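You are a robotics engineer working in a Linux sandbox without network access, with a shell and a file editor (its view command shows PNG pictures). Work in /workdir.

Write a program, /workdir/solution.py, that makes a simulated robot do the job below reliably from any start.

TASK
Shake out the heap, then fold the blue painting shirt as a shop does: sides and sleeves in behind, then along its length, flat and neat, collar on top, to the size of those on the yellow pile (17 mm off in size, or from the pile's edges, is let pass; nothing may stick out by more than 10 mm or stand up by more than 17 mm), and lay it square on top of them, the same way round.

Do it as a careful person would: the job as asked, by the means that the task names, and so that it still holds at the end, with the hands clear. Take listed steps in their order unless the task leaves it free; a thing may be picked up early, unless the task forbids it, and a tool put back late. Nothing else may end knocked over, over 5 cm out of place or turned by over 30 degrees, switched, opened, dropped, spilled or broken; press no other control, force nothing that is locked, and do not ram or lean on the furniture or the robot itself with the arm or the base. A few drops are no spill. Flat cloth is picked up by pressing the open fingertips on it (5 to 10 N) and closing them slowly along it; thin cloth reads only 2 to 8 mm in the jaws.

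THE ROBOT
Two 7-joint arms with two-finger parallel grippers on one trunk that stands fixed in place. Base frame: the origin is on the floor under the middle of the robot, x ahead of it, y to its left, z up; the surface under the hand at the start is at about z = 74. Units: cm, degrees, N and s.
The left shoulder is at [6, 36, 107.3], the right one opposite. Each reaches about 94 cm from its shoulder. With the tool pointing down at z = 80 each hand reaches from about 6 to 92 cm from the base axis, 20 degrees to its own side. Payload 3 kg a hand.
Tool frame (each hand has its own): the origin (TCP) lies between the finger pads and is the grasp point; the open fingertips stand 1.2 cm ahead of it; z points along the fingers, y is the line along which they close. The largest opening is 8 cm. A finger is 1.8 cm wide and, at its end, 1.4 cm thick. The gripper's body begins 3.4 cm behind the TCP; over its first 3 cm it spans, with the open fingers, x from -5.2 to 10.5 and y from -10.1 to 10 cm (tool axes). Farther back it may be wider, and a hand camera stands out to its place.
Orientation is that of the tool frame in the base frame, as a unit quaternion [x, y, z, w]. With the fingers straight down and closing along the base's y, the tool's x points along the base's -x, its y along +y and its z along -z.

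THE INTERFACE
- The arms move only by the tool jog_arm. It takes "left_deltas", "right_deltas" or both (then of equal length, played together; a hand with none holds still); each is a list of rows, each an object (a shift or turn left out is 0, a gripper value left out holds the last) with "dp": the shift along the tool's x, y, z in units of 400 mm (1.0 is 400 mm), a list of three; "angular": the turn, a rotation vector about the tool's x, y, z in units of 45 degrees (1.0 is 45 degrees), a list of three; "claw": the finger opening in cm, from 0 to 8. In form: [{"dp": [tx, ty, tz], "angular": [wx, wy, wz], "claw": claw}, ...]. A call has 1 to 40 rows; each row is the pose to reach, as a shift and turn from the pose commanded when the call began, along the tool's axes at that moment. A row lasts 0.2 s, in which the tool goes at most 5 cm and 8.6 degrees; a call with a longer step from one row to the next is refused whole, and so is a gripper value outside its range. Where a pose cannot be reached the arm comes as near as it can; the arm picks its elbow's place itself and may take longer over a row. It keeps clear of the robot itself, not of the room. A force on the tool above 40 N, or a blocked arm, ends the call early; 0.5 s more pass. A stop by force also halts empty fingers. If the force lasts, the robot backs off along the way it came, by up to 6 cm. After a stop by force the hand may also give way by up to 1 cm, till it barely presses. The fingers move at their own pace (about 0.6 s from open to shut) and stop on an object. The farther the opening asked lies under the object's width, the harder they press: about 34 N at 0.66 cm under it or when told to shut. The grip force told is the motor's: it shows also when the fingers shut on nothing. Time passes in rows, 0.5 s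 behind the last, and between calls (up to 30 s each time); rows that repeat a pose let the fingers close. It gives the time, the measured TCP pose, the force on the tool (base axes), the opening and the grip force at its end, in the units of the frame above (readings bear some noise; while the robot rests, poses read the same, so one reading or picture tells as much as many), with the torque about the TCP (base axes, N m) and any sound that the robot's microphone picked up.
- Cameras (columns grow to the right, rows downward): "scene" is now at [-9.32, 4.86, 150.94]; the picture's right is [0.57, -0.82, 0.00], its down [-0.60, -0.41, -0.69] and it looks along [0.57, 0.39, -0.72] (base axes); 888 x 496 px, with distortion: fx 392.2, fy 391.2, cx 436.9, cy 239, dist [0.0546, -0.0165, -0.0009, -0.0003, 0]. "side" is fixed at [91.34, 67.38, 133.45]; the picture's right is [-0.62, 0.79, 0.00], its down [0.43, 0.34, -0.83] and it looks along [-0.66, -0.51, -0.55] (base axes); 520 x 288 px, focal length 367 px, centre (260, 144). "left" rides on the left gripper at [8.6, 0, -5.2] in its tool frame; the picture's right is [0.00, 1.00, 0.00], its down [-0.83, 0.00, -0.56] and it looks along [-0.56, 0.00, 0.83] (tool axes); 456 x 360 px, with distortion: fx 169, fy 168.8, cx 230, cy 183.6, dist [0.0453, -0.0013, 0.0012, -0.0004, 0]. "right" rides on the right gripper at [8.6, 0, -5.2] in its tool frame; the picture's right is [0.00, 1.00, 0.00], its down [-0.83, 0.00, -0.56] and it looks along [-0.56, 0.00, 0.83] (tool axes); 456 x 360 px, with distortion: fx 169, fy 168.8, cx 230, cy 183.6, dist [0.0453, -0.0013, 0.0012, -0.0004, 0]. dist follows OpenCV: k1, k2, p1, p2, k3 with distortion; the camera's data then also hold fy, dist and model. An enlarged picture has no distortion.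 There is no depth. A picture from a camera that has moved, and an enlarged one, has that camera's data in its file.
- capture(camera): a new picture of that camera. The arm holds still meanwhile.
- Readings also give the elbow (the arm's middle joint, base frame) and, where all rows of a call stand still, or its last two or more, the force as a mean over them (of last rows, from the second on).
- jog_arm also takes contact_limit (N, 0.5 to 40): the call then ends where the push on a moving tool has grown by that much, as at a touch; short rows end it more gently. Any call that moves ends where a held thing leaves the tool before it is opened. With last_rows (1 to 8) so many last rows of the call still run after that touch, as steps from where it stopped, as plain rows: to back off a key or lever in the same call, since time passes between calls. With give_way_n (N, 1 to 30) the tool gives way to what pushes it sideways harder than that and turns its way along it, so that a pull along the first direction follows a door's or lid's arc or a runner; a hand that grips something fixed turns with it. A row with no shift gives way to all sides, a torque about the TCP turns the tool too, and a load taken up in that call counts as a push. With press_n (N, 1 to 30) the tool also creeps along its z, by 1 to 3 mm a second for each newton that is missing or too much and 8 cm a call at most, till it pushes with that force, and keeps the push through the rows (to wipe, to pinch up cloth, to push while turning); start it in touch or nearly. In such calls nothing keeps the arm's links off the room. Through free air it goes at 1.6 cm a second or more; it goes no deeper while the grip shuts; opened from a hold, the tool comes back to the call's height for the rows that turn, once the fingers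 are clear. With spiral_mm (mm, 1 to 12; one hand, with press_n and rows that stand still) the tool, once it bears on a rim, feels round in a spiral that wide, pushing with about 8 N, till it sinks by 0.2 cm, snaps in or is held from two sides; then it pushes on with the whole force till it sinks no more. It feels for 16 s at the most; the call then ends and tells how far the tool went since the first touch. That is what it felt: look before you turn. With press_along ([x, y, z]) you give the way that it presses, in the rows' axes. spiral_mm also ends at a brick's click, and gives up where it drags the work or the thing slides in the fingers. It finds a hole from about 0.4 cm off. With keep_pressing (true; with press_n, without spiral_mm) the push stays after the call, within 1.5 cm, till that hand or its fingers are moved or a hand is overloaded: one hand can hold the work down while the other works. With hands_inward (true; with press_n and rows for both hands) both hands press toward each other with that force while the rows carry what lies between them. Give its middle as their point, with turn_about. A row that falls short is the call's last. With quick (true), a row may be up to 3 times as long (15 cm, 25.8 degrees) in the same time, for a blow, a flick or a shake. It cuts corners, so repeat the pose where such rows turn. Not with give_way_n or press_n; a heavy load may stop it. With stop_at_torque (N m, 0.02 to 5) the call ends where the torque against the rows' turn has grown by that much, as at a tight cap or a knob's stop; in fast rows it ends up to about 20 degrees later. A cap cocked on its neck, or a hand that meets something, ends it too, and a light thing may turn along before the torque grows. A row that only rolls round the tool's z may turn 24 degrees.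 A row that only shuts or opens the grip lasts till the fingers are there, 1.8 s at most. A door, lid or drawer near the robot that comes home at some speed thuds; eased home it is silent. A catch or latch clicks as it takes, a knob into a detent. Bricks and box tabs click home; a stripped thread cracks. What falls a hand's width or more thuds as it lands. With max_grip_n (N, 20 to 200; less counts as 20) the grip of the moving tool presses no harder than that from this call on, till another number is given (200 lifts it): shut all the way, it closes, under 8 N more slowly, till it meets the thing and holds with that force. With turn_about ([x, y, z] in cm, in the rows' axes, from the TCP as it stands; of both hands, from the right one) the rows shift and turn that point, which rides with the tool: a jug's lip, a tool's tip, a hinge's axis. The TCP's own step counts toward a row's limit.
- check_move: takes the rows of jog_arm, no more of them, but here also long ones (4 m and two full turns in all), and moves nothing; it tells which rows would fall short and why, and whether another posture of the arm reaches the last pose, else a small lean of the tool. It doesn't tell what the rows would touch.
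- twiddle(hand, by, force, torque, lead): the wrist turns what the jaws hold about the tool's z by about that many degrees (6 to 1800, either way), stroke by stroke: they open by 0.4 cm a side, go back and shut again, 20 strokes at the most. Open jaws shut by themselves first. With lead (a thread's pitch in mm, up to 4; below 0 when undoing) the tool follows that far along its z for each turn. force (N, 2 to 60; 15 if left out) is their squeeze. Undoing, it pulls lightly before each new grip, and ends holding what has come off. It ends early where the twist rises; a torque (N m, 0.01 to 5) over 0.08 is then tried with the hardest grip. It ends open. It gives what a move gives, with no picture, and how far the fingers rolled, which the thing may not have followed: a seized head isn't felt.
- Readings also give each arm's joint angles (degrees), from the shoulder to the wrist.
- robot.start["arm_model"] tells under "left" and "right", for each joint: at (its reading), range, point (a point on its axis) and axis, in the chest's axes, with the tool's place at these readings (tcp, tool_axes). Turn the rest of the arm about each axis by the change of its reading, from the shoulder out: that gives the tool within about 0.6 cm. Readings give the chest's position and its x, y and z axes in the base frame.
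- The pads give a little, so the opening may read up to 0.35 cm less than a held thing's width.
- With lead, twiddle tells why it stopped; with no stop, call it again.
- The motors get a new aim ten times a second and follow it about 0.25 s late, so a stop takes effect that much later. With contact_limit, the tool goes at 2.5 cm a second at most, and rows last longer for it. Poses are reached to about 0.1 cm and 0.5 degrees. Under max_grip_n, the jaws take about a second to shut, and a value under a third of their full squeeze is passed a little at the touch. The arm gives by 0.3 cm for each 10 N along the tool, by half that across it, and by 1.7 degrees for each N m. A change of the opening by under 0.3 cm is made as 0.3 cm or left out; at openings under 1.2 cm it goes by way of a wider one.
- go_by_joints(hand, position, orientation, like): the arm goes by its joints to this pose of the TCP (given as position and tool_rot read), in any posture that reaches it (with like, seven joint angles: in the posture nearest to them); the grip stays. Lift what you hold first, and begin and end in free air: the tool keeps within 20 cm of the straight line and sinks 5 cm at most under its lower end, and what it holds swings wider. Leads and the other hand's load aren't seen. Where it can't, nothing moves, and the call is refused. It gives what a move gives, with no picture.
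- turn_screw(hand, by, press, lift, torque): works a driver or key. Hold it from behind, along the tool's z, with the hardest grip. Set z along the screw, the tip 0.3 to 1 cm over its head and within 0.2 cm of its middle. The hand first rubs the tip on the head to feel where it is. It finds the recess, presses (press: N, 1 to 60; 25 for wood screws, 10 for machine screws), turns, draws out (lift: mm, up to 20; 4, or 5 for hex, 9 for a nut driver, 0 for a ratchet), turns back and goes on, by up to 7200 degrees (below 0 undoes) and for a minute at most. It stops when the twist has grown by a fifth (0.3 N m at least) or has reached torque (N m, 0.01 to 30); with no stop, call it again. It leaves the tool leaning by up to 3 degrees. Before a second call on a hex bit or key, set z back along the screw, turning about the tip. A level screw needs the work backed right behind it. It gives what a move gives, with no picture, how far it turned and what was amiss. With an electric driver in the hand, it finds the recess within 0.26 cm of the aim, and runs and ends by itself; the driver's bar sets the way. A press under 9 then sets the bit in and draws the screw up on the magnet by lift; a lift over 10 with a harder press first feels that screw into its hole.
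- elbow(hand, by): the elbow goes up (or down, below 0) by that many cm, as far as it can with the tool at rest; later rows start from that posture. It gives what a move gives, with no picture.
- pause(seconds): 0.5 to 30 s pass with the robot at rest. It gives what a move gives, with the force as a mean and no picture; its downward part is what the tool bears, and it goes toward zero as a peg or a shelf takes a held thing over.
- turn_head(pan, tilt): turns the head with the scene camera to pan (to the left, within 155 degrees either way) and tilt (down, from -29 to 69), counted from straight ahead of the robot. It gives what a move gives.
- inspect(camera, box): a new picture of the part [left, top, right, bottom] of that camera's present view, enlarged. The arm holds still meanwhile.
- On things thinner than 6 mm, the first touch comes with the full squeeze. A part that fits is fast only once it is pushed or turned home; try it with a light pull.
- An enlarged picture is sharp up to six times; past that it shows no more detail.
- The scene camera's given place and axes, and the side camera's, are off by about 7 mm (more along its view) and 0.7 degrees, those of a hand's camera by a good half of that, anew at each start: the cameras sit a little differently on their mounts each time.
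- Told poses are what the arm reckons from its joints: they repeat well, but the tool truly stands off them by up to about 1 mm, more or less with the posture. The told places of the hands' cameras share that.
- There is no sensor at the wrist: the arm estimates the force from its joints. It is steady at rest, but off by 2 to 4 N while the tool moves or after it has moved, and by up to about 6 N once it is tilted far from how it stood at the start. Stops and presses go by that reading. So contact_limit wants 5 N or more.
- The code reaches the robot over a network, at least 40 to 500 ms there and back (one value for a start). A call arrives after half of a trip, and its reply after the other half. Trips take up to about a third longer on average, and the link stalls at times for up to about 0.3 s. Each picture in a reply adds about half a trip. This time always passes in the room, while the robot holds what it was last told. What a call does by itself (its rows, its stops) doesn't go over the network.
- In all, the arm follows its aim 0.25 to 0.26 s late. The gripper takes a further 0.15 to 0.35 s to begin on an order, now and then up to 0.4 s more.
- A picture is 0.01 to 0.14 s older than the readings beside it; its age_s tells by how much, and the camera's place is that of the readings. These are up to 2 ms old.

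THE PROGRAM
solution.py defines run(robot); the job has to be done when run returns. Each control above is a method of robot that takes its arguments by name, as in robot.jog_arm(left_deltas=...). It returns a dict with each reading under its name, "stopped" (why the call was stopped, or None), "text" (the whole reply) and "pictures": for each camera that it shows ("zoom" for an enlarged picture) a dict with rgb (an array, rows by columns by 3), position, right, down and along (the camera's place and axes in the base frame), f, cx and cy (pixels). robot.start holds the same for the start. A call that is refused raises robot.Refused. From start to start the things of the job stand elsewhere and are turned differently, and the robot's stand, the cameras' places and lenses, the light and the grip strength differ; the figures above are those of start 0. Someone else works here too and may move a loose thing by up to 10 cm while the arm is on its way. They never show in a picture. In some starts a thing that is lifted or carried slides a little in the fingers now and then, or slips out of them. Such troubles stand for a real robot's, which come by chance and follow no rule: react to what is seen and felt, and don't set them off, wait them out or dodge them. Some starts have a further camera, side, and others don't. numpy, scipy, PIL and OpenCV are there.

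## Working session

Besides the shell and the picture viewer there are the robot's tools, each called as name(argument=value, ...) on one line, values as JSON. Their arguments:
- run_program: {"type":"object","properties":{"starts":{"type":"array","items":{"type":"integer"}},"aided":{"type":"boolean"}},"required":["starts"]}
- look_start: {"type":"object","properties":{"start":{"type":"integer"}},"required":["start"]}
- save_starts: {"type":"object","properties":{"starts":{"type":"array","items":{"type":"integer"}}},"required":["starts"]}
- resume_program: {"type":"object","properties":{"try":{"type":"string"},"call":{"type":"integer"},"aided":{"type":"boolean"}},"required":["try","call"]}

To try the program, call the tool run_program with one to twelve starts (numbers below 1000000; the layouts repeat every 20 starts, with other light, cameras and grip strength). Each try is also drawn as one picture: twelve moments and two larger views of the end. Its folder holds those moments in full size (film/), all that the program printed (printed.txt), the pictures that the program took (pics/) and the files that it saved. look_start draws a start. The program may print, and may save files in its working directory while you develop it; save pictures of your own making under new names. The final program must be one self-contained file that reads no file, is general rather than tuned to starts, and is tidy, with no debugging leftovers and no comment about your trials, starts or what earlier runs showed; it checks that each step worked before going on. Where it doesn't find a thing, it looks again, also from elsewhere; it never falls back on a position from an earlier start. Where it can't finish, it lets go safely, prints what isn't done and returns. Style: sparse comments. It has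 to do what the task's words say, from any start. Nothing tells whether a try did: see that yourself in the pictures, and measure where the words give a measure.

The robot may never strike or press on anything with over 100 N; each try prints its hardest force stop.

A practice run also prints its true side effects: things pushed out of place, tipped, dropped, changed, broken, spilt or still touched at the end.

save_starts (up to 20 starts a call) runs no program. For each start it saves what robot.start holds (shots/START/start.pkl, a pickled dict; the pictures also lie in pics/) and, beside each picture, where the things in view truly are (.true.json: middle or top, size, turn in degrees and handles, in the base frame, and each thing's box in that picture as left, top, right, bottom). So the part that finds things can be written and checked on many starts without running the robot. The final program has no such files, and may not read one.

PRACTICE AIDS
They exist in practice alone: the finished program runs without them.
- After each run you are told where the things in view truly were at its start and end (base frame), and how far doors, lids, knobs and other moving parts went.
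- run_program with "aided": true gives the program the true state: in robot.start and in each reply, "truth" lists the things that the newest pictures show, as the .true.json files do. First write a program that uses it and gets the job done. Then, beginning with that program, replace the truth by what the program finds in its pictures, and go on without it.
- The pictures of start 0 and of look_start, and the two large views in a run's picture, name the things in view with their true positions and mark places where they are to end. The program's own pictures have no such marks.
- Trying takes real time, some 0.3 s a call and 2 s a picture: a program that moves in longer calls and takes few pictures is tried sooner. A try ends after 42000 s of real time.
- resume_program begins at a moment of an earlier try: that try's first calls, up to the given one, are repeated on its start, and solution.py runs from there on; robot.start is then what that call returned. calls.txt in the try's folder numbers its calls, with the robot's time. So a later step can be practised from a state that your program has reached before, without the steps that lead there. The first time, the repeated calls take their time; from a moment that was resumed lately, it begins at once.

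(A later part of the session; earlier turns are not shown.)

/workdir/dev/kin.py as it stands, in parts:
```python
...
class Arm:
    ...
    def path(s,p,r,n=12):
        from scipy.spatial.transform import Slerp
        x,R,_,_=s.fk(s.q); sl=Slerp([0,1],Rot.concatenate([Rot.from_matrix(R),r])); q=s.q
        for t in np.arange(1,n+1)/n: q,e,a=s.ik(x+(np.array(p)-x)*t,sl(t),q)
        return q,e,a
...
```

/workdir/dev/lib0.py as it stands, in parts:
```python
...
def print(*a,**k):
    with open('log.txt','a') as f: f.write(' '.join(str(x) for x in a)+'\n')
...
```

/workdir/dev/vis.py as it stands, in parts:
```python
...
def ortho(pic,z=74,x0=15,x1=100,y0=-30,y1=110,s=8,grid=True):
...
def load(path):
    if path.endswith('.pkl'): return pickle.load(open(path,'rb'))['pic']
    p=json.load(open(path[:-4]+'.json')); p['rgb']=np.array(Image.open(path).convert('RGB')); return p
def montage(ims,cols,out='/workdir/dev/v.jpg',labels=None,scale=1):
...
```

```bash
cd /workdir; cat dev/e2.py dev/vis.py dev/mock.py dev/t.py dev/piles.py; cat dev/kin.py
```

```text
def run(robot):
    b = Bot(robot); k=start_id(robot); print('start',k)
    P=onplane(robot.start['pictures']['left'],TZ+4); c=(P.min(0)+P.max(0))/2
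    c=c+[(0,0),(4,0),(-4,0),(0,5),(0,-4),(-4,4)][k%6]
    b.go(left=[((*c,92),ori(0)),((*c,77.5),ori(0))], right=[((35,-15,110),ori(40,20,60))])
    b.go(left=[(None,None,0)])
    b.go(left=[((*c,100),ori(0)),((48,28,135),ori(0,20,0))])
    shake(b,['left'],[np.array([0,0,-12.]),np.array([0,12.,0]),np.array([0,0,-14.])][k%3],3,[1,1,2][k%3])
    robot.turn_head(pan=26,tilt=40)
    s=b.snap('scene','s1s'); b.snap('right','s1r')
    z=hang_z(s,b.pos('left')[:2]); L=b.pos('left')[2]-z; print('hang',z,L)
    b.go(left=[((48,24,TZ+L+4),ori(0,20,0))])
    b.go(left=[((50,24+26,TZ+max(L-20,4)),ori(0))],right=[((42,18,100),ori(55))],step=3)
    pic=b.snap('right','t1'); b.snap('scene','t1s')
    tip,u=tip_of(onplane(pic),unit(-95)); print('tip',tip,u)
    across=k%2==0
    pinch(b,'right',tip+u*(2.5 if across else 1.5),ori(wrap(ang(u)+(0 if across else 90),40)),w=8 if across else 6)
    b.snap('right','g1')
    b.go(left=[(None,None,8),(b.pos('left')+[0,5,12],None,8)])
    b.go(left=[((50,72,112),ori(-70,35,-100))],right=[(b.pos('right')+[0,3,20],None),((42,32,142),ori(55,70,60))])
    shake(b,['right'],np.array([0,0,-12.]),3,1+(k//6)%2)
    s=b.snap('scene','s2s'); l=b.snap('left','s2l')
    z=hang_z(s,b.pos('right')[:2]); L=b.pos('right')[2]-z; print('hang',z,L,hang_z(l,b.pos('right')[:2]))
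    L=np.clip(L,40,66)
    b.go(right=[((42,42,min(TZ+L+3,141)),ori(55,75,65))],step=3)
    b.go(right=[((42,17,TZ+L-19),ori(55,45,65))],left=[((42,50,100),ori(0))],step=3)
    pic=b.snap('left','t2'); b.snap('scene','t2s')
    tip,u=tip_of(onplane(pic),unit(90)); print('tip',tip,u)
    pinch(b,'left',tip+u*(2.5 if across else 1.5),ori(wrap(ang(u)+(0 if across else 90),-40)),w=8 if across else 6)
    b.snap('left','g2')
    D=L-7
    rl=b.rot('left')
    b.go(left=[(b.pos('left')+[0,0,12],rl),((50,12+D,118),rl)],right=[((50,12,118),ori(55,45,65))])
    b.snap('scene','s3a')
    shake(b,['left','right'],np.array([0,0,-12.]),2,1)
    b.go(left=[((66,14+D,112),rl)],right=[((66,14,112),ori(55,50,50))])
    b.snap('scene','s3s',[200,50,700,330])
    b.go(left=[((38,16+D,77),rl)],right=[((38,16,77),ori(55,20,55))],step=3)
    b.go(left=[(None,None,8),(b.pos('left')+[0,0,12],None,8)],right=[(None,None,8),(b.pos('right')+[0,0,12],None,8)])
    b.go(left=[((62,42,120),ori(0,25,180))],right=[((35,-15,110),ori(40))])
    b.snap('left','t3'); b.snap('left','t3z',[110,30,350,220]); b.snap('scene','t3s')
import numpy as np, cv2, pickle, json
from PIL import Image
def project(pic, P):
    d = np.asarray(P,float)-np.asarray(pic['position'])
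    z = d@np.asarray(pic['along']); zz=np.maximum(z,1e-3)
    x = d@np.asarray(pic['right'])/zz; y = d@np.asarray(pic['down'])/zz
    if 'dist' in pic:
        k1,k2,p1,p2,k3 = pic['dist']; r2=np.minimum(x*x+y*y,6)
        g=1+k1*r2+k2*r2**2+k3*r2**3
        x,y = x*g+2*p1*x*y+p2*(r2+2*x*x), y*g+p1*(r2+2*y*y)+2*p2*x*y
    u=pic['f']*x+pic['cx']; v=pic.get('fy',pic['f'])*y+pic['cy']
    return np.stack([np.where(z>0,u,-9),np.where(z>0,v,-9)],-1)
def ortho(pic,z=74,x0=15,x1=100,y0=-30,y1=110,s=8,grid=True):
    X,Y=np.meshgrid(x1-np.arange((x1-x0)*s)/s,y1-np.arange((y1-y0)*s)/s,indexing='ij')
    uv=project(pic,np.stack([X,Y,np.full_like(X,z)],-1)).astype(np.float32)
    im=cv2.remap(np.ascontiguousarray(pic['rgb']),uv[...,0],uv[...,1],cv2.INTER_CUBIC)
    if grid:
        for x in range(-(-x0//10)*10,x1,10):
            for y in range(-(-y0//10)*10,y1,10):
                cv2.drawMarker(im,(int((y1-y)*s),int((x1-x)*s)),(255,0,0),cv2.MARKER_CROSS,7,1)
            cv2.putText(im,str(x),(2,int((x1-x)*s)+4),0,.4,(255,0,0))
        for y in range(-(-y0//10)*10,y1,10): cv2.putText(im,str(y),(int((y1-y)*s)-8,12),0,.4,(255,0,0))
    return im
def load(path):
    if path.endswith('.pkl'): return pickle.load(open(path,'rb'))['pic']
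    p=json.load(open(path[:-4]+'.json')); p['rgb']=np.array(Image.open(path).convert('RGB')); return p
def montage(ims,cols,out='/workdir/dev/v.jpg',labels=None,scale=1):
    ims=[cv2.resize(np.ascontiguousarray(i),None,fx=scale,fy=scale,interpolation=cv2.INTER_AREA) if scale!=1 else np.ascontiguousarray(i).copy() for i in ims]
    w=max(i.shape[1] for i in ims);h=max(i.shape[0] for i in ims)
    M=np.zeros((h*((len(ims)+cols-1)//cols),w*cols,3),np.uint8)
    for k,i in enumerate(ims):
        if labels: cv2.putText(i,str(labels[k]),(4,i.shape[0]-6),0,.5,(0,0,0),3);cv2.putText(i,str(labels[k]),(4,i.shape[0]-6),0,.5,(255,255,0),1)
        M[k//cols*h:k//cols*h+i.shape[0],k%cols*w:k%cols*w+i.shape[1]]=i
    Image.fromarray(M).save(out,quality=88)
import sys, pickle, numpy as np, cv2, os
from scipy.spatial.transform import Rotation as Rot
sys.path.insert(0,'/workdir/dev')
from kin import Arm
from vis import project
class Mock:
    class Refused(Exception): pass
    def __init__(s,k,poly=None):
        s.start=pickle.load(open(f'/workdir/shots/{k}/start.pkl','rb')); s.t=0
        s.arm={h:Arm(h,s.start) for h in ('left','right')}; s.w={'left':8,'right':8}
        s.poly=np.array(poly if poly is not None else [(46,25,74),(40,35,74),(46,44,74),(54,35,74)],float)
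    def state(s,pics={}):
        d={'stopped':None,'text':'','time_s':round(s.t,1),'pictures':pics}
        for h,a in s.arm.items():
            x,R,P,A=a.fk(a.q)
            d.update({h+'_position':x.tolist(),h+'_tool_rot':Rot.from_matrix(R).as_quat().tolist(),h+'_contact_force':[0,0,0],h+'_grip_width':s.w[h],h+'_finger_force':0,h+'_joint angles':np.degrees(a.q).round(1).tolist(),h+'_elbow':P[3].tolist()})
        return d
    def gap(s):
        pts=[]
        for a in s.arm.values():
            x,R,P,A=a.fk(a.q); ch=[P[1],P[3],P[5],P[6]-R[:,2]*-0-R[:,2]*10,P[6]]
            pts.append(np.vstack([np.linspace(ch[i],ch[i+1],8) for i in range(4)]+[np.linspace(x-R[:,2]*7-R[:,1]*6,x-R[:,2]*7+R[:,1]*6,3)]))
        return np.linalg.norm(pts[0][:,None]-pts[1][None],axis=2).min()
    def jog_arm(s,left_deltas=None,right_deltas=None,quick=False,**kw):
        rows={h:r for h,r in (('left',left_deltas),('right',right_deltas)) if r}
        n=len(next(iter(rows.values()))); assert 1<=n<=40 and all(len(r)==n for r in rows.values())
        o={h:s.arm[h].fk(s.arm[h].q)[:2] for h in rows}; last={h:(np.zeros(3),Rot.identity()) for h in rows}; worst={}; gap=99
        for i in range(n):
            for h,r in rows.items():
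                a=s.arm[h]; dp=np.array(r[i].get('dp',[0,0,0]))*40; dr=Rot.from_rotvec(np.array(r[i].get('angular',[0,0,0]))*np.pi/4)
                m=3 if quick else 1
                assert np.linalg.norm(dp-last[h][0])<=5*m and np.degrees((last[h][1].inv()*dr).magnitude())<=8.6*m,(h,i,dp,last[h][0])
                last[h]=(dp,dr)
                a.q,e,an=a.ik(o[h][0]+o[h][1]@dp,Rot.from_matrix(o[h][1])*dr,it=25)
                if e>.3 or an>1.5: worst[h]=max(worst.get(h,(0,)),(round(e,1),round(an,1),i,np.degrees(a.q).round().tolist()))
                if 'claw' in r[i]: assert 0<=r[i]['claw']<=8; s.w[h]=max(r[i]['claw'],.4)
            gap=min(gap,s.gap())
        if worst: print('   !!! SHORT',worst)
        if gap<15: print('   !!! GAP',round(gap,1))
        s.t+=.2*n+.7
        return s.state()
    def check_move(s,**k): return {'text':''}
    def turn_head(s,**k): s.t+=1; return s.state()
    def pause(s,seconds): s.t+=seconds; return s.state()
    def capture(s,camera):
        p=dict(s.start['pictures'][camera])
        if camera in s.arm:
            x,R,_,_=s.arm[camera].fk(s.arm[camera].q)
            p.update(position=x+R@[8.6,0,-5.2],right=R@[0,1,0],down=R@[-.8275,0,-.5615],along=R@[-.5615,0,.8275])
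        im=np.full_like(p['rgb'],160); cv2.fillPoly(im,[project(p,s.poly).astype(np.int32)],(50,100,190)); im[100:108,100:108]=(50,100,190); p['rgb']=im
        s.t+=.3
        return s.state({camera:p})
    def inspect(s,camera,box):
        r=s.capture(camera); r['pictures']={'zoom':r['pictures'][camera]}; return r
if __name__=='__main__':
    g={}; exec(compile(open('/workdir/solution.py').read(),'solution.py','exec'),g)
    os.makedirs('/tmp/mock',exist_ok=True); os.chdir('/tmp/mock')
    for k in sys.argv[1:]: g['run'](Mock(int(k)))
def _gbj(s,hand,position,orientation,like=None):
    a=s.arm[hand]; a.q,e,an=a.ik(np.array(position),Rot.from_quat(orientation),np.radians(like) if like else None,it=60); s.t+=2.5
    if e>.3 or an>1.5: print('   !!! GBJ SHORT',e,an)
    return s.state()
Mock.go_by_joints=_gbj
from mock import *
g={}; exec(open('/workdir/solution.py').read(),g); os.makedirs('/tmp/mock',exist_ok=True); os.chdir('/tmp/mock'); g['print']=print
m=Mock(9); b=g['Bot'](m); b.go(left=[((63,45,110),g['ori'](0,19,180))],right=[((35,-10,108),g['ori'](40))]); m.start.update({k:v for k,v in b.st.items() if k!='pictures'})
g['Bot'].truth=dict(own_corners=[[37,28,74],[39,55,74],[66,17,74],[68,60,74]],neck=[68,38,74],lies_open=.9)
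g['run'](m)
import json,glob,numpy as np,cv2
from PIL import Image
P={}
for k in range(20):
    best={}
    for f in glob.glob(f'/workdir/shots/{k}/pics/*.true.json'):
        T=json.load(open(f)); T=T if isinstance(T,list) else T.get('things',T)
        for t in T:
            if 'yellow painting' in t['name']: best[round(t['centre'][2])]=t
    P[k]=best[max(best)]
def corners(t,grow=0):
    a=np.radians(t['yaw']); u=np.array([np.cos(a),np.sin(a)]); v=np.array([-u[1],u[0]]); c=np.array(t['centre'][:2])
    return np.array([c+u*i*(t['size'][0]/2+grow)+v*j*(t['size'][1]/2+grow) for i,j in ((1,1),(1,-1),(-1,-1),(-1,1))])
if __name__=='__main__':
    s=8; im=np.full((90*s,120*s,3),255,np.uint8)
    f=lambda p:np.c_[(90-np.array(p)[...,1].ravel())*s,(110-np.array(p)[...,0].ravel())*s].astype(np.int32)
    for x in range(30,110,10): cv2.line(im,tuple(f([x,90])[0]),tuple(f([x,-30])[0]),(220,220,220)); cv2.putText(im,str(x),tuple(f([x,89])[0]),0,.4,(0,0,0))
    for y in range(-20,90,10): cv2.line(im,tuple(f([20,y])[0]),tuple(f([110,y])[0]),(220,220,220)); cv2.putText(im,str(y),tuple(f([107,y])[0]),0,.4,(0,0,0))
    cv2.line(im,tuple(f([34,90])[0]),tuple(f([34,-30])[0]),(0,0,0))
    for r in (80,86,92): cv2.circle(im,tuple(f([6,-36])[0]),r*s,(0,150,0))
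    for k,t in P.items():
        print(k,t['centre'],t['size'],t['yaw']+90); C=corners(t); cv2.polylines(im,[f(C)],True,(200,120,0)); cv2.putText(im,str(k),tuple(f(C[np.argmax(C[:,1])])[0]),0,.4,(255,0,0))
    Image.fromarray(im).save('v.jpg')
import numpy as np, pickle
from scipy.spatial.transform import Rotation as Rot
ST=pickle.load(open('/workdir/shots/0/start.pkl','rb'))
def rodr(a,t):
    K=np.array([[0,-a[2],a[1]],[a[2],0,-a[0]],[-a[1],a[0],0]]);return np.eye(3)+np.sin(t)*K+(1-np.cos(t))*K@K
class Arm:
    def __init__(s,h,st=ST):
        m=st['arm_model'][h]; c=np.array(st['chest position'])
        s.at=np.radians(m['at']); s.rng=np.radians(m['range']); s.pt=np.array(m['point'])+c
        s.ax=np.array(m['axis']); s.ax/=np.linalg.norm(s.ax,axis=1)[:,None]
        s.tcp=np.array(m['tcp'])+c; s.R=Rot.from_matrix(np.array(m['tool_axes']).T).as_matrix(); s.q=s.at.copy()
    def fk(s,q):
        R=np.eye(3);t=np.zeros(3);P=[];A=[]
        for i in range(7):
            P.append(R@s.pt[i]+t);A.append(R@s.ax[i])
            Ri=rodr(s.ax[i],q[i]-s.at[i]); t=t+R@(s.pt[i]-Ri@s.pt[i]); R=R@Ri
        return R@s.tcp+t,R@s.R,np.array(P),np.array(A)
    def ik(s,p,r,q=None,it=40):
        q=(s.q if q is None else q).copy(); Rm=r.as_matrix()
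        for k in range(it):
            x,R,P,A=s.fk(q)
            e=np.r_[(p-x),30*Rot.from_matrix(Rm@R.T).as_rotvec()]
            if np.abs(e).max()<.02 and k>1: break
            J=np.vstack([np.cross(A,x-P).T,30*A.T])
            Ji=J.T@np.linalg.inv(J@J.T+(2+e@e)*np.eye(6)); Jn=np.linalg.pinv(J)
            mid=s.rng.mean(1);half=(s.rng[:,1]-s.rng[:,0])/2
            g=-((q-mid)/half)**5*.15; g[2]-=.03*q[2]
            d=Ji@e+(np.eye(7)-Jn@J)@g*(k<it-10)
            q=np.clip(q+d*min(1,.2/max(np.abs(d).max(),1e-9)),s.rng[:,0],s.rng[:,1])
        x,R,P,A=s.fk(q)
        return q,np.linalg.norm(p-x),np.degrees(Rot.from_matrix(Rm@R.T).magnitude())
    def path(s,p,r,n=12):
        from scipy.spatial.transform import Slerp
        x,R,_,_=s.fk(s.q); sl=Slerp([0,1],Rot.concatenate([Rot.from_matrix(R),r])); q=s.q
        for t in np.arange(1,n+1)/n: q,e,a=s.ik(x+(np.array(p)-x)*t,sl(t),q)
        return q,e,a
if __name__=='__main__':
    from lib0 import ori
    R=Arm('right')
    for z in (75.2,80,100,120,135,140):
        out=[]
        for tilt in (0,15,30,45,60,75,90):
            best=0
            for rad in np.arange(95,50,-1):
                a=np.radians(55); p=np.array([6+rad*np.cos(a),-36+rad*np.sin(a),z])
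                q,e,an=R.path(p,ori(55,tilt,55),4)
                if e<.2 and an<.5: best=rad;break
            out.append(int(best))
        print(z,out)
```

```bash
cd /workdir; ls runs; ls runs/003_start9 runs/014_start9 runs/007_start9; cat runs/007_start9/calls.txt | cut -c1-160 | head -80
```

```text
002_start0
003_start0
003_start1
003_start10
003_start11
003_start2
003_start3
003_start4
003_start5
003_start6
003_start7
003_start8
003_start9
004_start9
005_start9
006_start9
007_start9
008_start9
009_start9
010_start9
011_start9
012_start9
013_start9
014_start9
runs/003_start9:
calls.txt
film
film.png
g1.pkl
g2.pkl
pics
printed.txt
s1r.pkl
s1s.pkl
s2l.pkl
s2s.pkl
s3a.pkl
s3s.pkl
solution.py
t1.pkl
t1s.pkl
t2.pkl
t2s.pkl
t3.pkl
t3s.pkl
t3z.pkl

runs/007_start9:
calls.txt
film
film.png
flat.pkl
flat0.pkl
hang.pkl
laid.pkl
log.txt
pics
printed.txt
solution.py

runs/014_start9:
M.pkl
M_gl.pkl
M_gr.pkl
M_hl.pkl
M_hr.pkl
M_ol.pkl
M_or.pkl
M_s.pkl
M_ul.pkl
M_up.pkl
M_ur.pkl
calls.txt
film
film.png
log.txt
pics
printed.txt
solution.py
1 2.6 s jog_arm
2 5.9 s jog_arm
3 9.4 s jog_arm
4 11.8 s jog_arm
5 12.9 s turn_head
6 13.0 s capture
7 13.2 s capture
8 15.0 s jog_arm
9 18.0 s jog_arm
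10 18.1 s capture
11 18.2 s capture
12 20.7 s jog_arm
13 22.0 s jog_arm
14 24.6 s jog_arm
15 24.7 s capture
16 26.7 s jog_arm
17 30.7 s jog_arm
18 34.1 s jog_arm
19 34.2 s capture
20 34.3 s capture
21 36.7 s jog_arm
22 39.9 s jog_arm
23 39.9 s capture
24 40.1 s capture
25 42.3 s jog_arm
26 43.7 s jog_arm
27 45.6 s jog_arm
28 45.7 s capture
29 48.7 s jog_arm
30 48.8 s capture
31 51.2 s jog_arm
32 53.3 s jog_arm
33 53.4 s inspect
34 57.8 s jog_arm
35 60.9 s jog_arm
36 64.2 s jog_arm
37 64.3 s capture
38 64.4 s inspect
39 64.6 s capture
40 67.2 s jog_arm
41 67.3 s check_move
42 71.0 s jog_arm
43 73.2 s jog_arm
44 73.3 s check_move
45 77.4 s jog_arm
46 77.5 s check_move
47 79.4 s jog_arm
48 79.5 s inspect
49 79.6 s check_move
50 85.7 s jog_arm
51 85.8 s inspect
52 85.9 s check_move
53 87.5 s jog_arm
54 87.6 s check_move
55 90.9 s jog_arm
56 93.2 s jog_arm
57 93.3 s inspect
58 96.9 s jog_arm
59 103.3 s jog_arm
60 106.6 s jog_arm
61 109.8 s jog_arm
62 109.8 s inspect
```

View /workdir/start0/pics/000_scene.png

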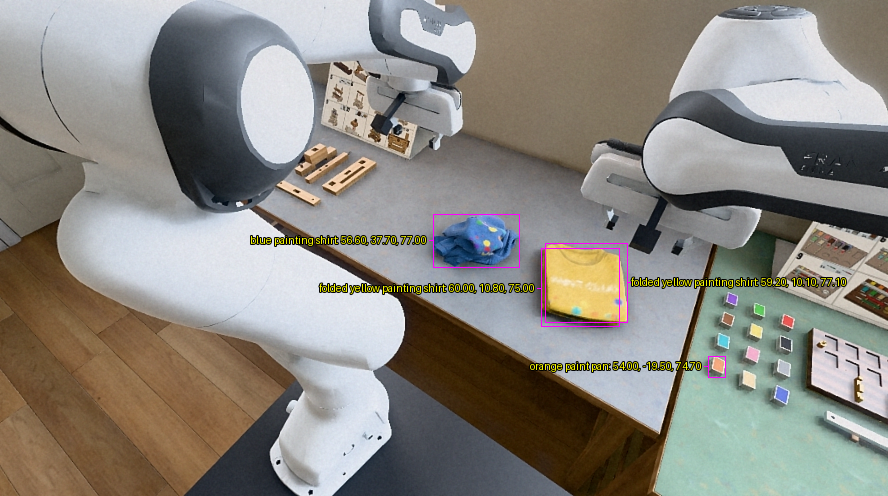

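```bash
cd /workdir/dev; python -c "
from vis import *
ims=[ortho(load(f'/workdir/runs/003_start{k}/t3z.pkl'),74.4,25,90,0,85,5) for k in range(12)]
montage(ims,4,labels=range(12))
"
```

```text
(no output)
```

View /workdir/dev/v.jpg

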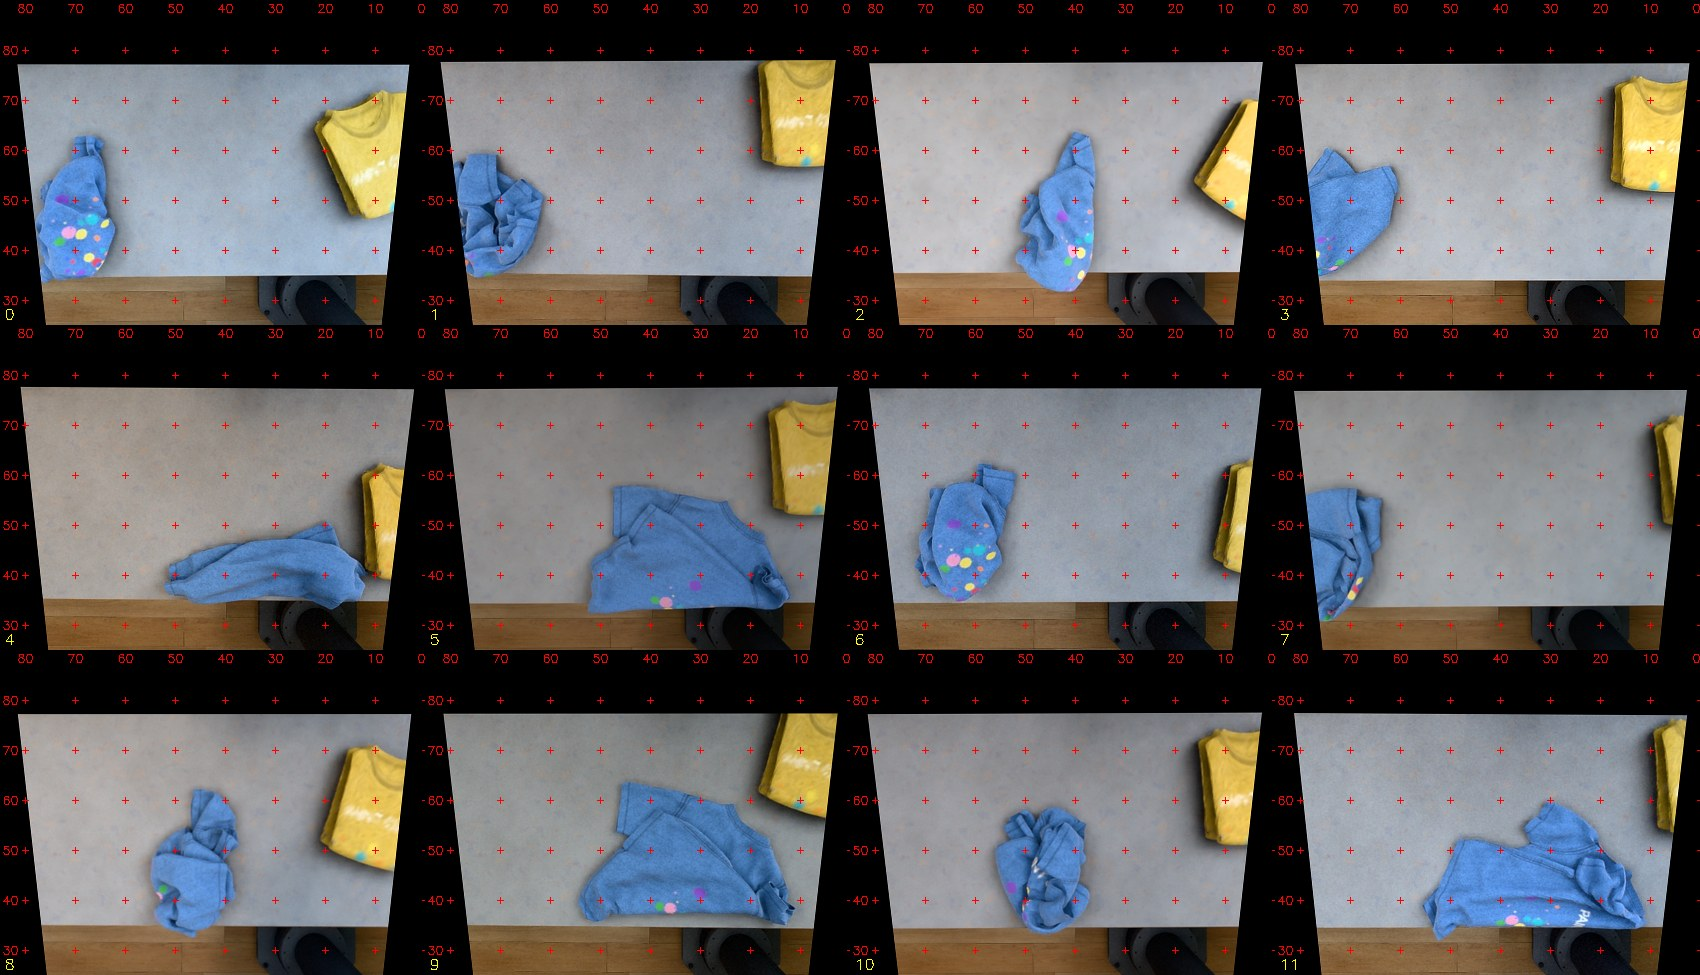

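```bash
cd /workdir/dev; python -c "
from vis import *
ims=[ortho(load(f'/workdir/runs/003_start{k}/t1.pkl'),74.4,25,70,10,70,5) for k in range(12)]+[ortho(load(f'/workdir/runs/003_start{k}/t2.pkl'),74.4,25,70,10,70,5) for k in range(12)]
montage(ims,6,labels=list(range(12))*2)
"; for k in 0 1 2 3 4 5 6 7 8 9 10 11; do echo == $k; grep -E "hang|tip|pinch shut" /workdir/runs/003_start$k/printed.txt | cut -c1-170; done
```

```text
== 0
hang 114.09642401979318 20.863575980206832
tip [19.29096946 15.99444159] [-0.42971863  0.90296284]
[pinch shut] t=26.0 real=2058 stop=None l:[49.8 50.  78.1] F[-0.3, -0.7, 1.9] w1.26 r:[18.2 18.1 75.6] F[0.4, 0.2, 0.0] w0.0
hang 76.92020006816603 65.05979993183396 41.730721843998616
tip [44.27295122 55.16289833] [ 0.10340128 -0.99463972]
[pinch shut] t=51.3 real=2839 stop=None l:[44.7 52.7 76.2] F[1.9, 0.3, 6.8] w0.99 r:[ 41.9  16.9 120.1] F[0.3, 2.2, -1.7] w0.0
== 1
hang 111.97938438564859 22.9406156143514
tip [47.20215032 30.22587336] [-0.18466595  0.98280135]
[pinch shut] t=22.7 real=2068 stop=None l:[49.9 50.  78.1] F[-0.3, -0.8, 2.0] w1.5 r:[44.8 25.9 88.3] F[2.1, -1.4, 0.8] w0.0
hang 76.80891860903066 65.28108139096935 43.67276255196945
tip [49.58012183 54.89474999] [ 0.23254927 -0.97258462]
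[pinch shut] t=43.2 real=2762 stop=None l:[50.  53.4 77.3] F[0.2, -1.2, 6.4] w0.57 r:[ 42.   17.  120.2] F[3.2, -0.9, 0.4] w0.0
== 2
hang 118.06149163483812 16.878508365161878
tip [52.78805669 31.54436224] [0.2321865  0.97267128]
[pinch shut] t=24.8 real=1933 stop=None l:[50.  50.  78.1] F[-2.1, -0.5, 0.8] w1.21 r:[51.2 30.9 84.3] F[2.6, -1.1, 1.6] w0.0
hang 78.80233996721024 2.737660032789762 -1.0355642349306429
tip [52.52642058 56.29055365] [-0.12776518 -0.99180445]
[pinch shut] t=43.7 real=2554 stop=None l:[52.2 53.8 76. ] F[-1.5, 0.2, 6.6] w1.01 r:[41.9 17.  95. ] F[2.2, -0.6, -0.7] w0.0
== 3
hang 112.46729400775067 22.592705992249336
tip [51.71351999 31.3364777 ] [0.01615732 0.99986946]
[pinch shut] t=31.2 real=1864 stop=None l:[49.9 50.  78.1] F[-0.4, -0.4, 2.3] w0.63 r:[46.4 24.6 91.1] F[0.0, -0.7, 2.3] w0.0
hang 77.81807039970843 64.23192960029158 46.37341112348828
tip [52.01648855 53.21665813] [-0.41972971 -0.90764915]
[pinch shut] t=59.2 real=2662 stop=None l:[51.5 51.8 76.5] F[0.8, -3.3, 6.7] w0.69 r:[ 42.   17.1 119.1] F[-0.3, 1.8, -1.0] w0.0
== 4
hang 106.4239000716952 28.656099928304812
tip [49.31916458 29.12006605] [0.05390381 0.99854613]
[pinch shut] t=28.6 real=1689 stop=None l:[50.  50.  82.7] F[0.9, 2.2, -1.3] w0.81 r:[49.3 31.4 76.3] F[-0.5, -2.0, 0.8] w0.78
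hang 65.6391590509236 14.210840949076399 24.232757992645556
tip [43.20184583 37.99220487] [-0.08653444 -0.99624886]
[pinch shut] t=52.4 real=2989 stop=None l:[43.1 35.5 75.7] F[3.3, 2.9, 7.1] w0.81 r:[42.1 17.1 95. ] F[-1.4, -0.9, 0.1] w0.75
== 5
hang 88.14231043814696 46.827689561853035
tip [43.90701528 29.00536748] [0.45004292 0.89300693]
[pinch shut] t=28.2 real=1078 stop=None l:[ 50.   49.9 100.8] F[1.1, 1.8, 1.2] w0.25 r:[44.6 30.6 75.5] F[-1.1, 0.2, 6.7] w0.57
hang 100.07679216834578 41.423207831654224 93.82496755600783
tip [43.38043615 34.47907909] [-0.24588664 -0.96929859]
[pinch shut] t=52.5 real=2191 stop=None l:[43.1 33.  75.9] F[1.1, 1.1, 5.8] w0.75 r:[41.9 16.9 96.5] F[-2.4, -0.7, -1.5] w0.53
== 6
hang 117.15329952313621 17.816700476863787
tip [20.13358486 15.19959089] [-0.40192538  0.91567243]
[pinch shut] t=25.4 real=2339 stop=None l:[50.  50.1 78.1] F[0.4, -1.1, 3.7] w1.5 r:[19.1 17.5 75.4] F[0.1, -0.2, 2.2] w0.0
hang 84.55311435038207 57.446885649617926 45.233319304684265
tip [44.45498409 53.97217975] [ 0.1353079 -0.9908036]
[pinch shut] t=48.8 real=3039 stop=None l:[45.  51.5 77. ] F[1.6, 2.1, 7.3] w0.82 r:[ 41.8  17.  112.4] F[0.1, 1.2, 1.3] w0.0
== 7
hang 103.91319919554866 31.03680080445133
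tip [44.82368485 30.52292328] [0.27491855 0.96146752]
[pinch shut] t=23.8 real=1566 stop=None l:[50.1 50.1 85.2] F[-0.9, 0.2, 0.3] w0.9 r:[44.5 29.  85.3] F[0.1, -1.4, 1.2] w0.0
hang 71.60816399716317 70.39183600283683 33.21623140250163
tip [52.38982805 58.60839621] [-0.17970584 -0.98372039]
[pinch shut] t=47.7 real=2047 stop=None l:[52.2 57.  76.5] F[-1.0, -1.1, 7.0] w0.9 r:[ 41.9  17.  120.9] F[1.3, 1.0, 1.9] w0.0
== 8
hang 110.14301902368416 24.85698097631584
tip [51.21079748 30.4492848 ] [-0.00917344  0.99995792]
[pinch shut] t=25.6 real=1463 stop=None l:[50.1 50.  78.9] F[-1.6, 0.9, 1.7] w0.71 r:[50.2 31.4 83.2] F[-0.7, 1.1, 1.2] w0.0
hang 70.06849886490049 10.331501135099515 9.915244863414198
tip [48.40320716 53.03238415] [-0.02298552 -0.9997358 ]
[pinch shut] t=44.4 real=1931 stop=None l:[48.5 50.6 76.3] F[0.9, 2.0, 9.6] w1.17 r:[42. 17. 95.] F[-0.3, 1.9, 0.2] w0.0
== 9
hang 97.78969906667179 37.290300933328226
tip [47.10847947 26.47497631] [-0.1213046   0.99261533]
[pinch shut] t=24.6 real=1181 stop=None l:[50.  50.1 91.4] F[-0.9, 0.2, 0.4] w0.45 r:[47.  28.3 75.8] F[-0.9, 0.9, 6.6] w0.49
hang 96.49892112590967 45.11107887409034 94.85358524011318
tip [38.17612538 44.84061243] [ 0.34358834 -0.93912036]
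[pinch shut] t=45.6 real=2093 stop=None l:[38.6 43.3 75.5] F[-1.8, 0.9, 3.9] w0.36 r:[ 42.   17.1 100. ] F[-2.0, 0.2, 1.6] w0.49
== 10
hang 102.70945470179241 32.30054529820758
tip [42.10859619 37.58256005] [0.27062622 0.9626845 ]
[pinch shut] t=21.9 real=1650 stop=None l:[50.  49.8 86.2] F[0.0, -2.1, -0.7] w0.94 r:[42.4 30.3 88.5] F[-1.0, -0.9, -0.4] w0.0
hang 74.75618137679143 32.09381862320856 28.46378275558821
tip [57.01081212 58.48204196] [-0.24799549 -0.96876119]
[pinch shut] t=50.1 real=2125 stop=None l:[56.4 56.1 75.6] F[0.2, -1.3, 6.8] w0.66 r:[41.8 17.1 94.9] F[1.3, -0.5, -0.2] w0.0
== 11
hang 100.20157075545849 34.76842924454151
tip [52.33494005 24.69281792] [-0.13549861  0.99077754]
[pinch shut] t=27.8 real=1179 stop=None l:[50.  49.9 88.8] F[-0.5, -1.5, -1.9] w0.22 r:[52.2 26.3 75.6] F[-1.7, -0.4, 6.7] w0.61
hang 99.31022509547762 42.37977490452238 102.05680996322602
tip [38.55046691 32.49545779] [-0.21087007 -0.9775141 ]
[pinch shut] t=51.8 real=2246 stop=None l:[38.3 30.9 76.1] F[-0.4, -1.1, 6.7] w0.45 r:[42.  17.  97.3] F[-1.5, -2.0, 1.6] w0.51
```

View /workdir/dev/v.jpg

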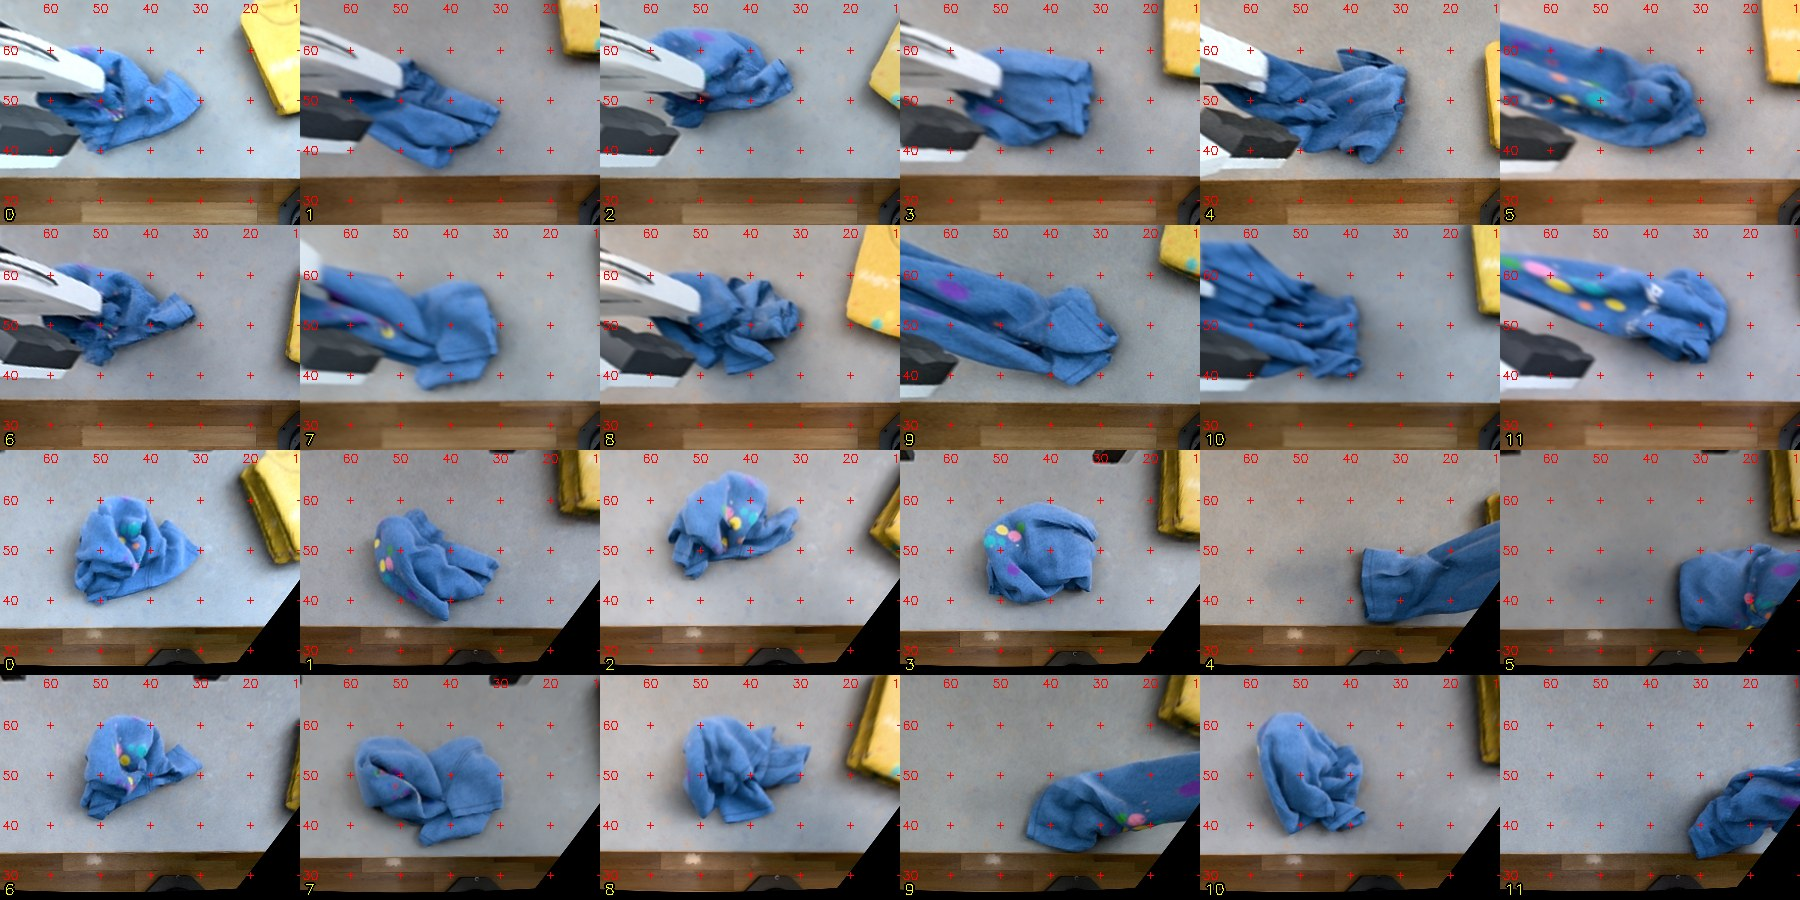

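```bash
cd /workdir/dev; ls ../runs/004_start9/*.pkl ../runs/005_start9/*.pkl ../runs/006_start9/*.pkl; python -c "
from vis import *
R='/workdir/runs/'
fs=['004_start9/flat','005_start9/flat','007_start9/flat0','007_start9/flat','009_start9/A','011_start9/B']
import os
ims=[ortho(load(R+f+'.pkl'),74.4,25,95,0,80,7) for f in fs if os.path.exists(R+f+'.pkl')]
montage(ims,3,labels=fs)
d=pickle.load(open(R+'014_start9/M.pkl','rb'))
for t in d['truth']: print(t)
"
```

```text
../runs/004_start9/flat.pkl
../runs/004_start9/flatw.pkl
../runs/004_start9/gl.pkl
../runs/004_start9/gr.pkl
../runs/004_start9/hang.pkl
../runs/004_start9/laid.pkl
../runs/005_start9/cl.pkl
../runs/005_start9/cr.pkl
../runs/005_start9/flat.pkl
../runs/005_start9/hA_g.pkl
../runs/005_start9/hA_h.pkl
../runs/005_start9/hA_o.pkl
../runs/005_start9/hB_g.pkl
../runs/005_start9/hB_h.pkl
../runs/005_start9/hB_o.pkl
../runs/005_start9/sl_g.pkl
../runs/005_start9/sl_h.pkl
../runs/005_start9/sl_o.pkl
../runs/005_start9/strip.pkl
../runs/005_start9/strips.pkl
../runs/005_start9/up.pkl
../runs/006_start9/flat.pkl
../runs/006_start9/gl.pkl
../runs/006_start9/gr.pkl
../runs/006_start9/hang.pkl
../runs/006_start9/laid.pkl
{'name': 'blue painting shirt', 'centre': [67.5, 6.3, 79.2], 'corners': [[55.4, -0.5, 79.1], [71.9, -6.8, 75.1], [79.8, 14.3, 78.5], [61.2, 19.8, 79.1]], 'top_z': 81.7, 'own_corners': [[71.2, -6.7, 74.2], [78.2, 12.1, 78.5], [74.1, 6.4, 79.1], [71.3, 4.2, 80.4]], 'lies_open': 0.34, 'neck': [78.8, 4.5, 78.7]}
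{'name': 'folded yellow painting shirt', 'centre': [69.1, 7.0, 77.1], 'size': [18.9, 22.9, 2.1], 'yaw': -106.0, 'tilt': 0, 'foot_top_z': [76.1, 78.2]}
{'name': 'folded yellow painting shirt', 'centre': [69.9, 7.1, 75.0], 'size': [18.9, 22.9, 2.1], 'yaw': -109.0, 'tilt': 0, 'foot_top_z': [73.8, 76.2]}
{'name': 'orange paint pan', 'centre': [54.0, -19.5, 74.7], 'size': [2.0, 3.2, 1.5], 'yaw': -89.0, 'tilt': 0, 'foot_top_z': [74.0, 75.5]}
{'name': 'teal paint pan', 'centre': [60.5, -19.5, 74.7], 'size': [2.0, 3.2, 1.5], 'yaw': -86.0, 'tilt': 0, 'foot_top_z': [74.0, 75.5]}
{'name': 'beige paint pan', 'centre': [54.0, -24.7, 74.7], 'size': [2.0, 3.2, 1.5], 'yaw': -87.0, 'tilt': 0, 'foot_top_z': [74.0, 75.5]}
{'name': 'pink paint pan', 'centre': [60.5, -24.7, 74.7], 'size': [2.0, 3.2, 1.5], 'yaw': -93.0, 'tilt': 0, 'foot_top_z': [74.0, 75.5]}
{'name': 'blue paint pan', 'centre': [54.0, -29.9, 74.7], 'size': [2.0, 3.2, 1.5], 'yaw': -94.0, 'tilt': 0, 'foot_top_z': [74.0, 75.5]}
{'name': 'brown paint pan', 'centre': [67.0, -19.5, 74.7], 'size': [2.0, 3.2, 1.5], 'yaw': -92.0, 'tilt': 0, 'foot_top_z': [74.0, 75.5]}
{'name': 'grey paint pan', 'centre': [60.5, -29.9, 74.7], 'size': [2.0, 3.2, 1.5], 'yaw': -91.0, 'tilt': 0, 'foot_top_z': [74.0, 75.5]}
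{'name': 'yellow paint pan', 'centre': [67.0, -24.7, 74.7], 'size': [2.0, 3.2, 1.5], 'yaw': -90.0, 'tilt': 0, 'foot_top_z': [74.0, 75.5]}
{'name': 'black paint pan', 'centre': [67.0, -29.9, 74.7], 'size': [2.0, 3.2, 1.5], 'yaw': -88.0, 'tilt': 0, 'foot_top_z': [74.0, 75.5]}
{'name': 'purple paint pan', 'centre': [73.5, -19.5, 74.7], 'size': [2.0, 3.2, 1.5], 'yaw': -89.0, 'tilt': 0, 'foot_top_z': [74.0, 75.5]}
{'name': 'green paint pan', 'centre': [73.5, -24.7, 74.7], 'size': [2.0, 3.2, 1.5], 'yaw': -87.0, 'tilt': 0, 'foot_top_z': [74.0, 75.5]}
{'name': 'red paint pan', 'centre': [73.5, -29.9, 74.7], 'size': [2.0, 3.2, 1.5], 'yaw': -94.0, 'tilt': 0, 'foot_top_z': [74.0, 75.5]}
{'name': 'keeper bar', 'centre': [54.0, -47.5, 75.3], 'size': [22.0, 1.8, 0.9], 'yaw': -90.0, 'tilt': 0, 'foot_top_z': [74.9, 75.8]}
```

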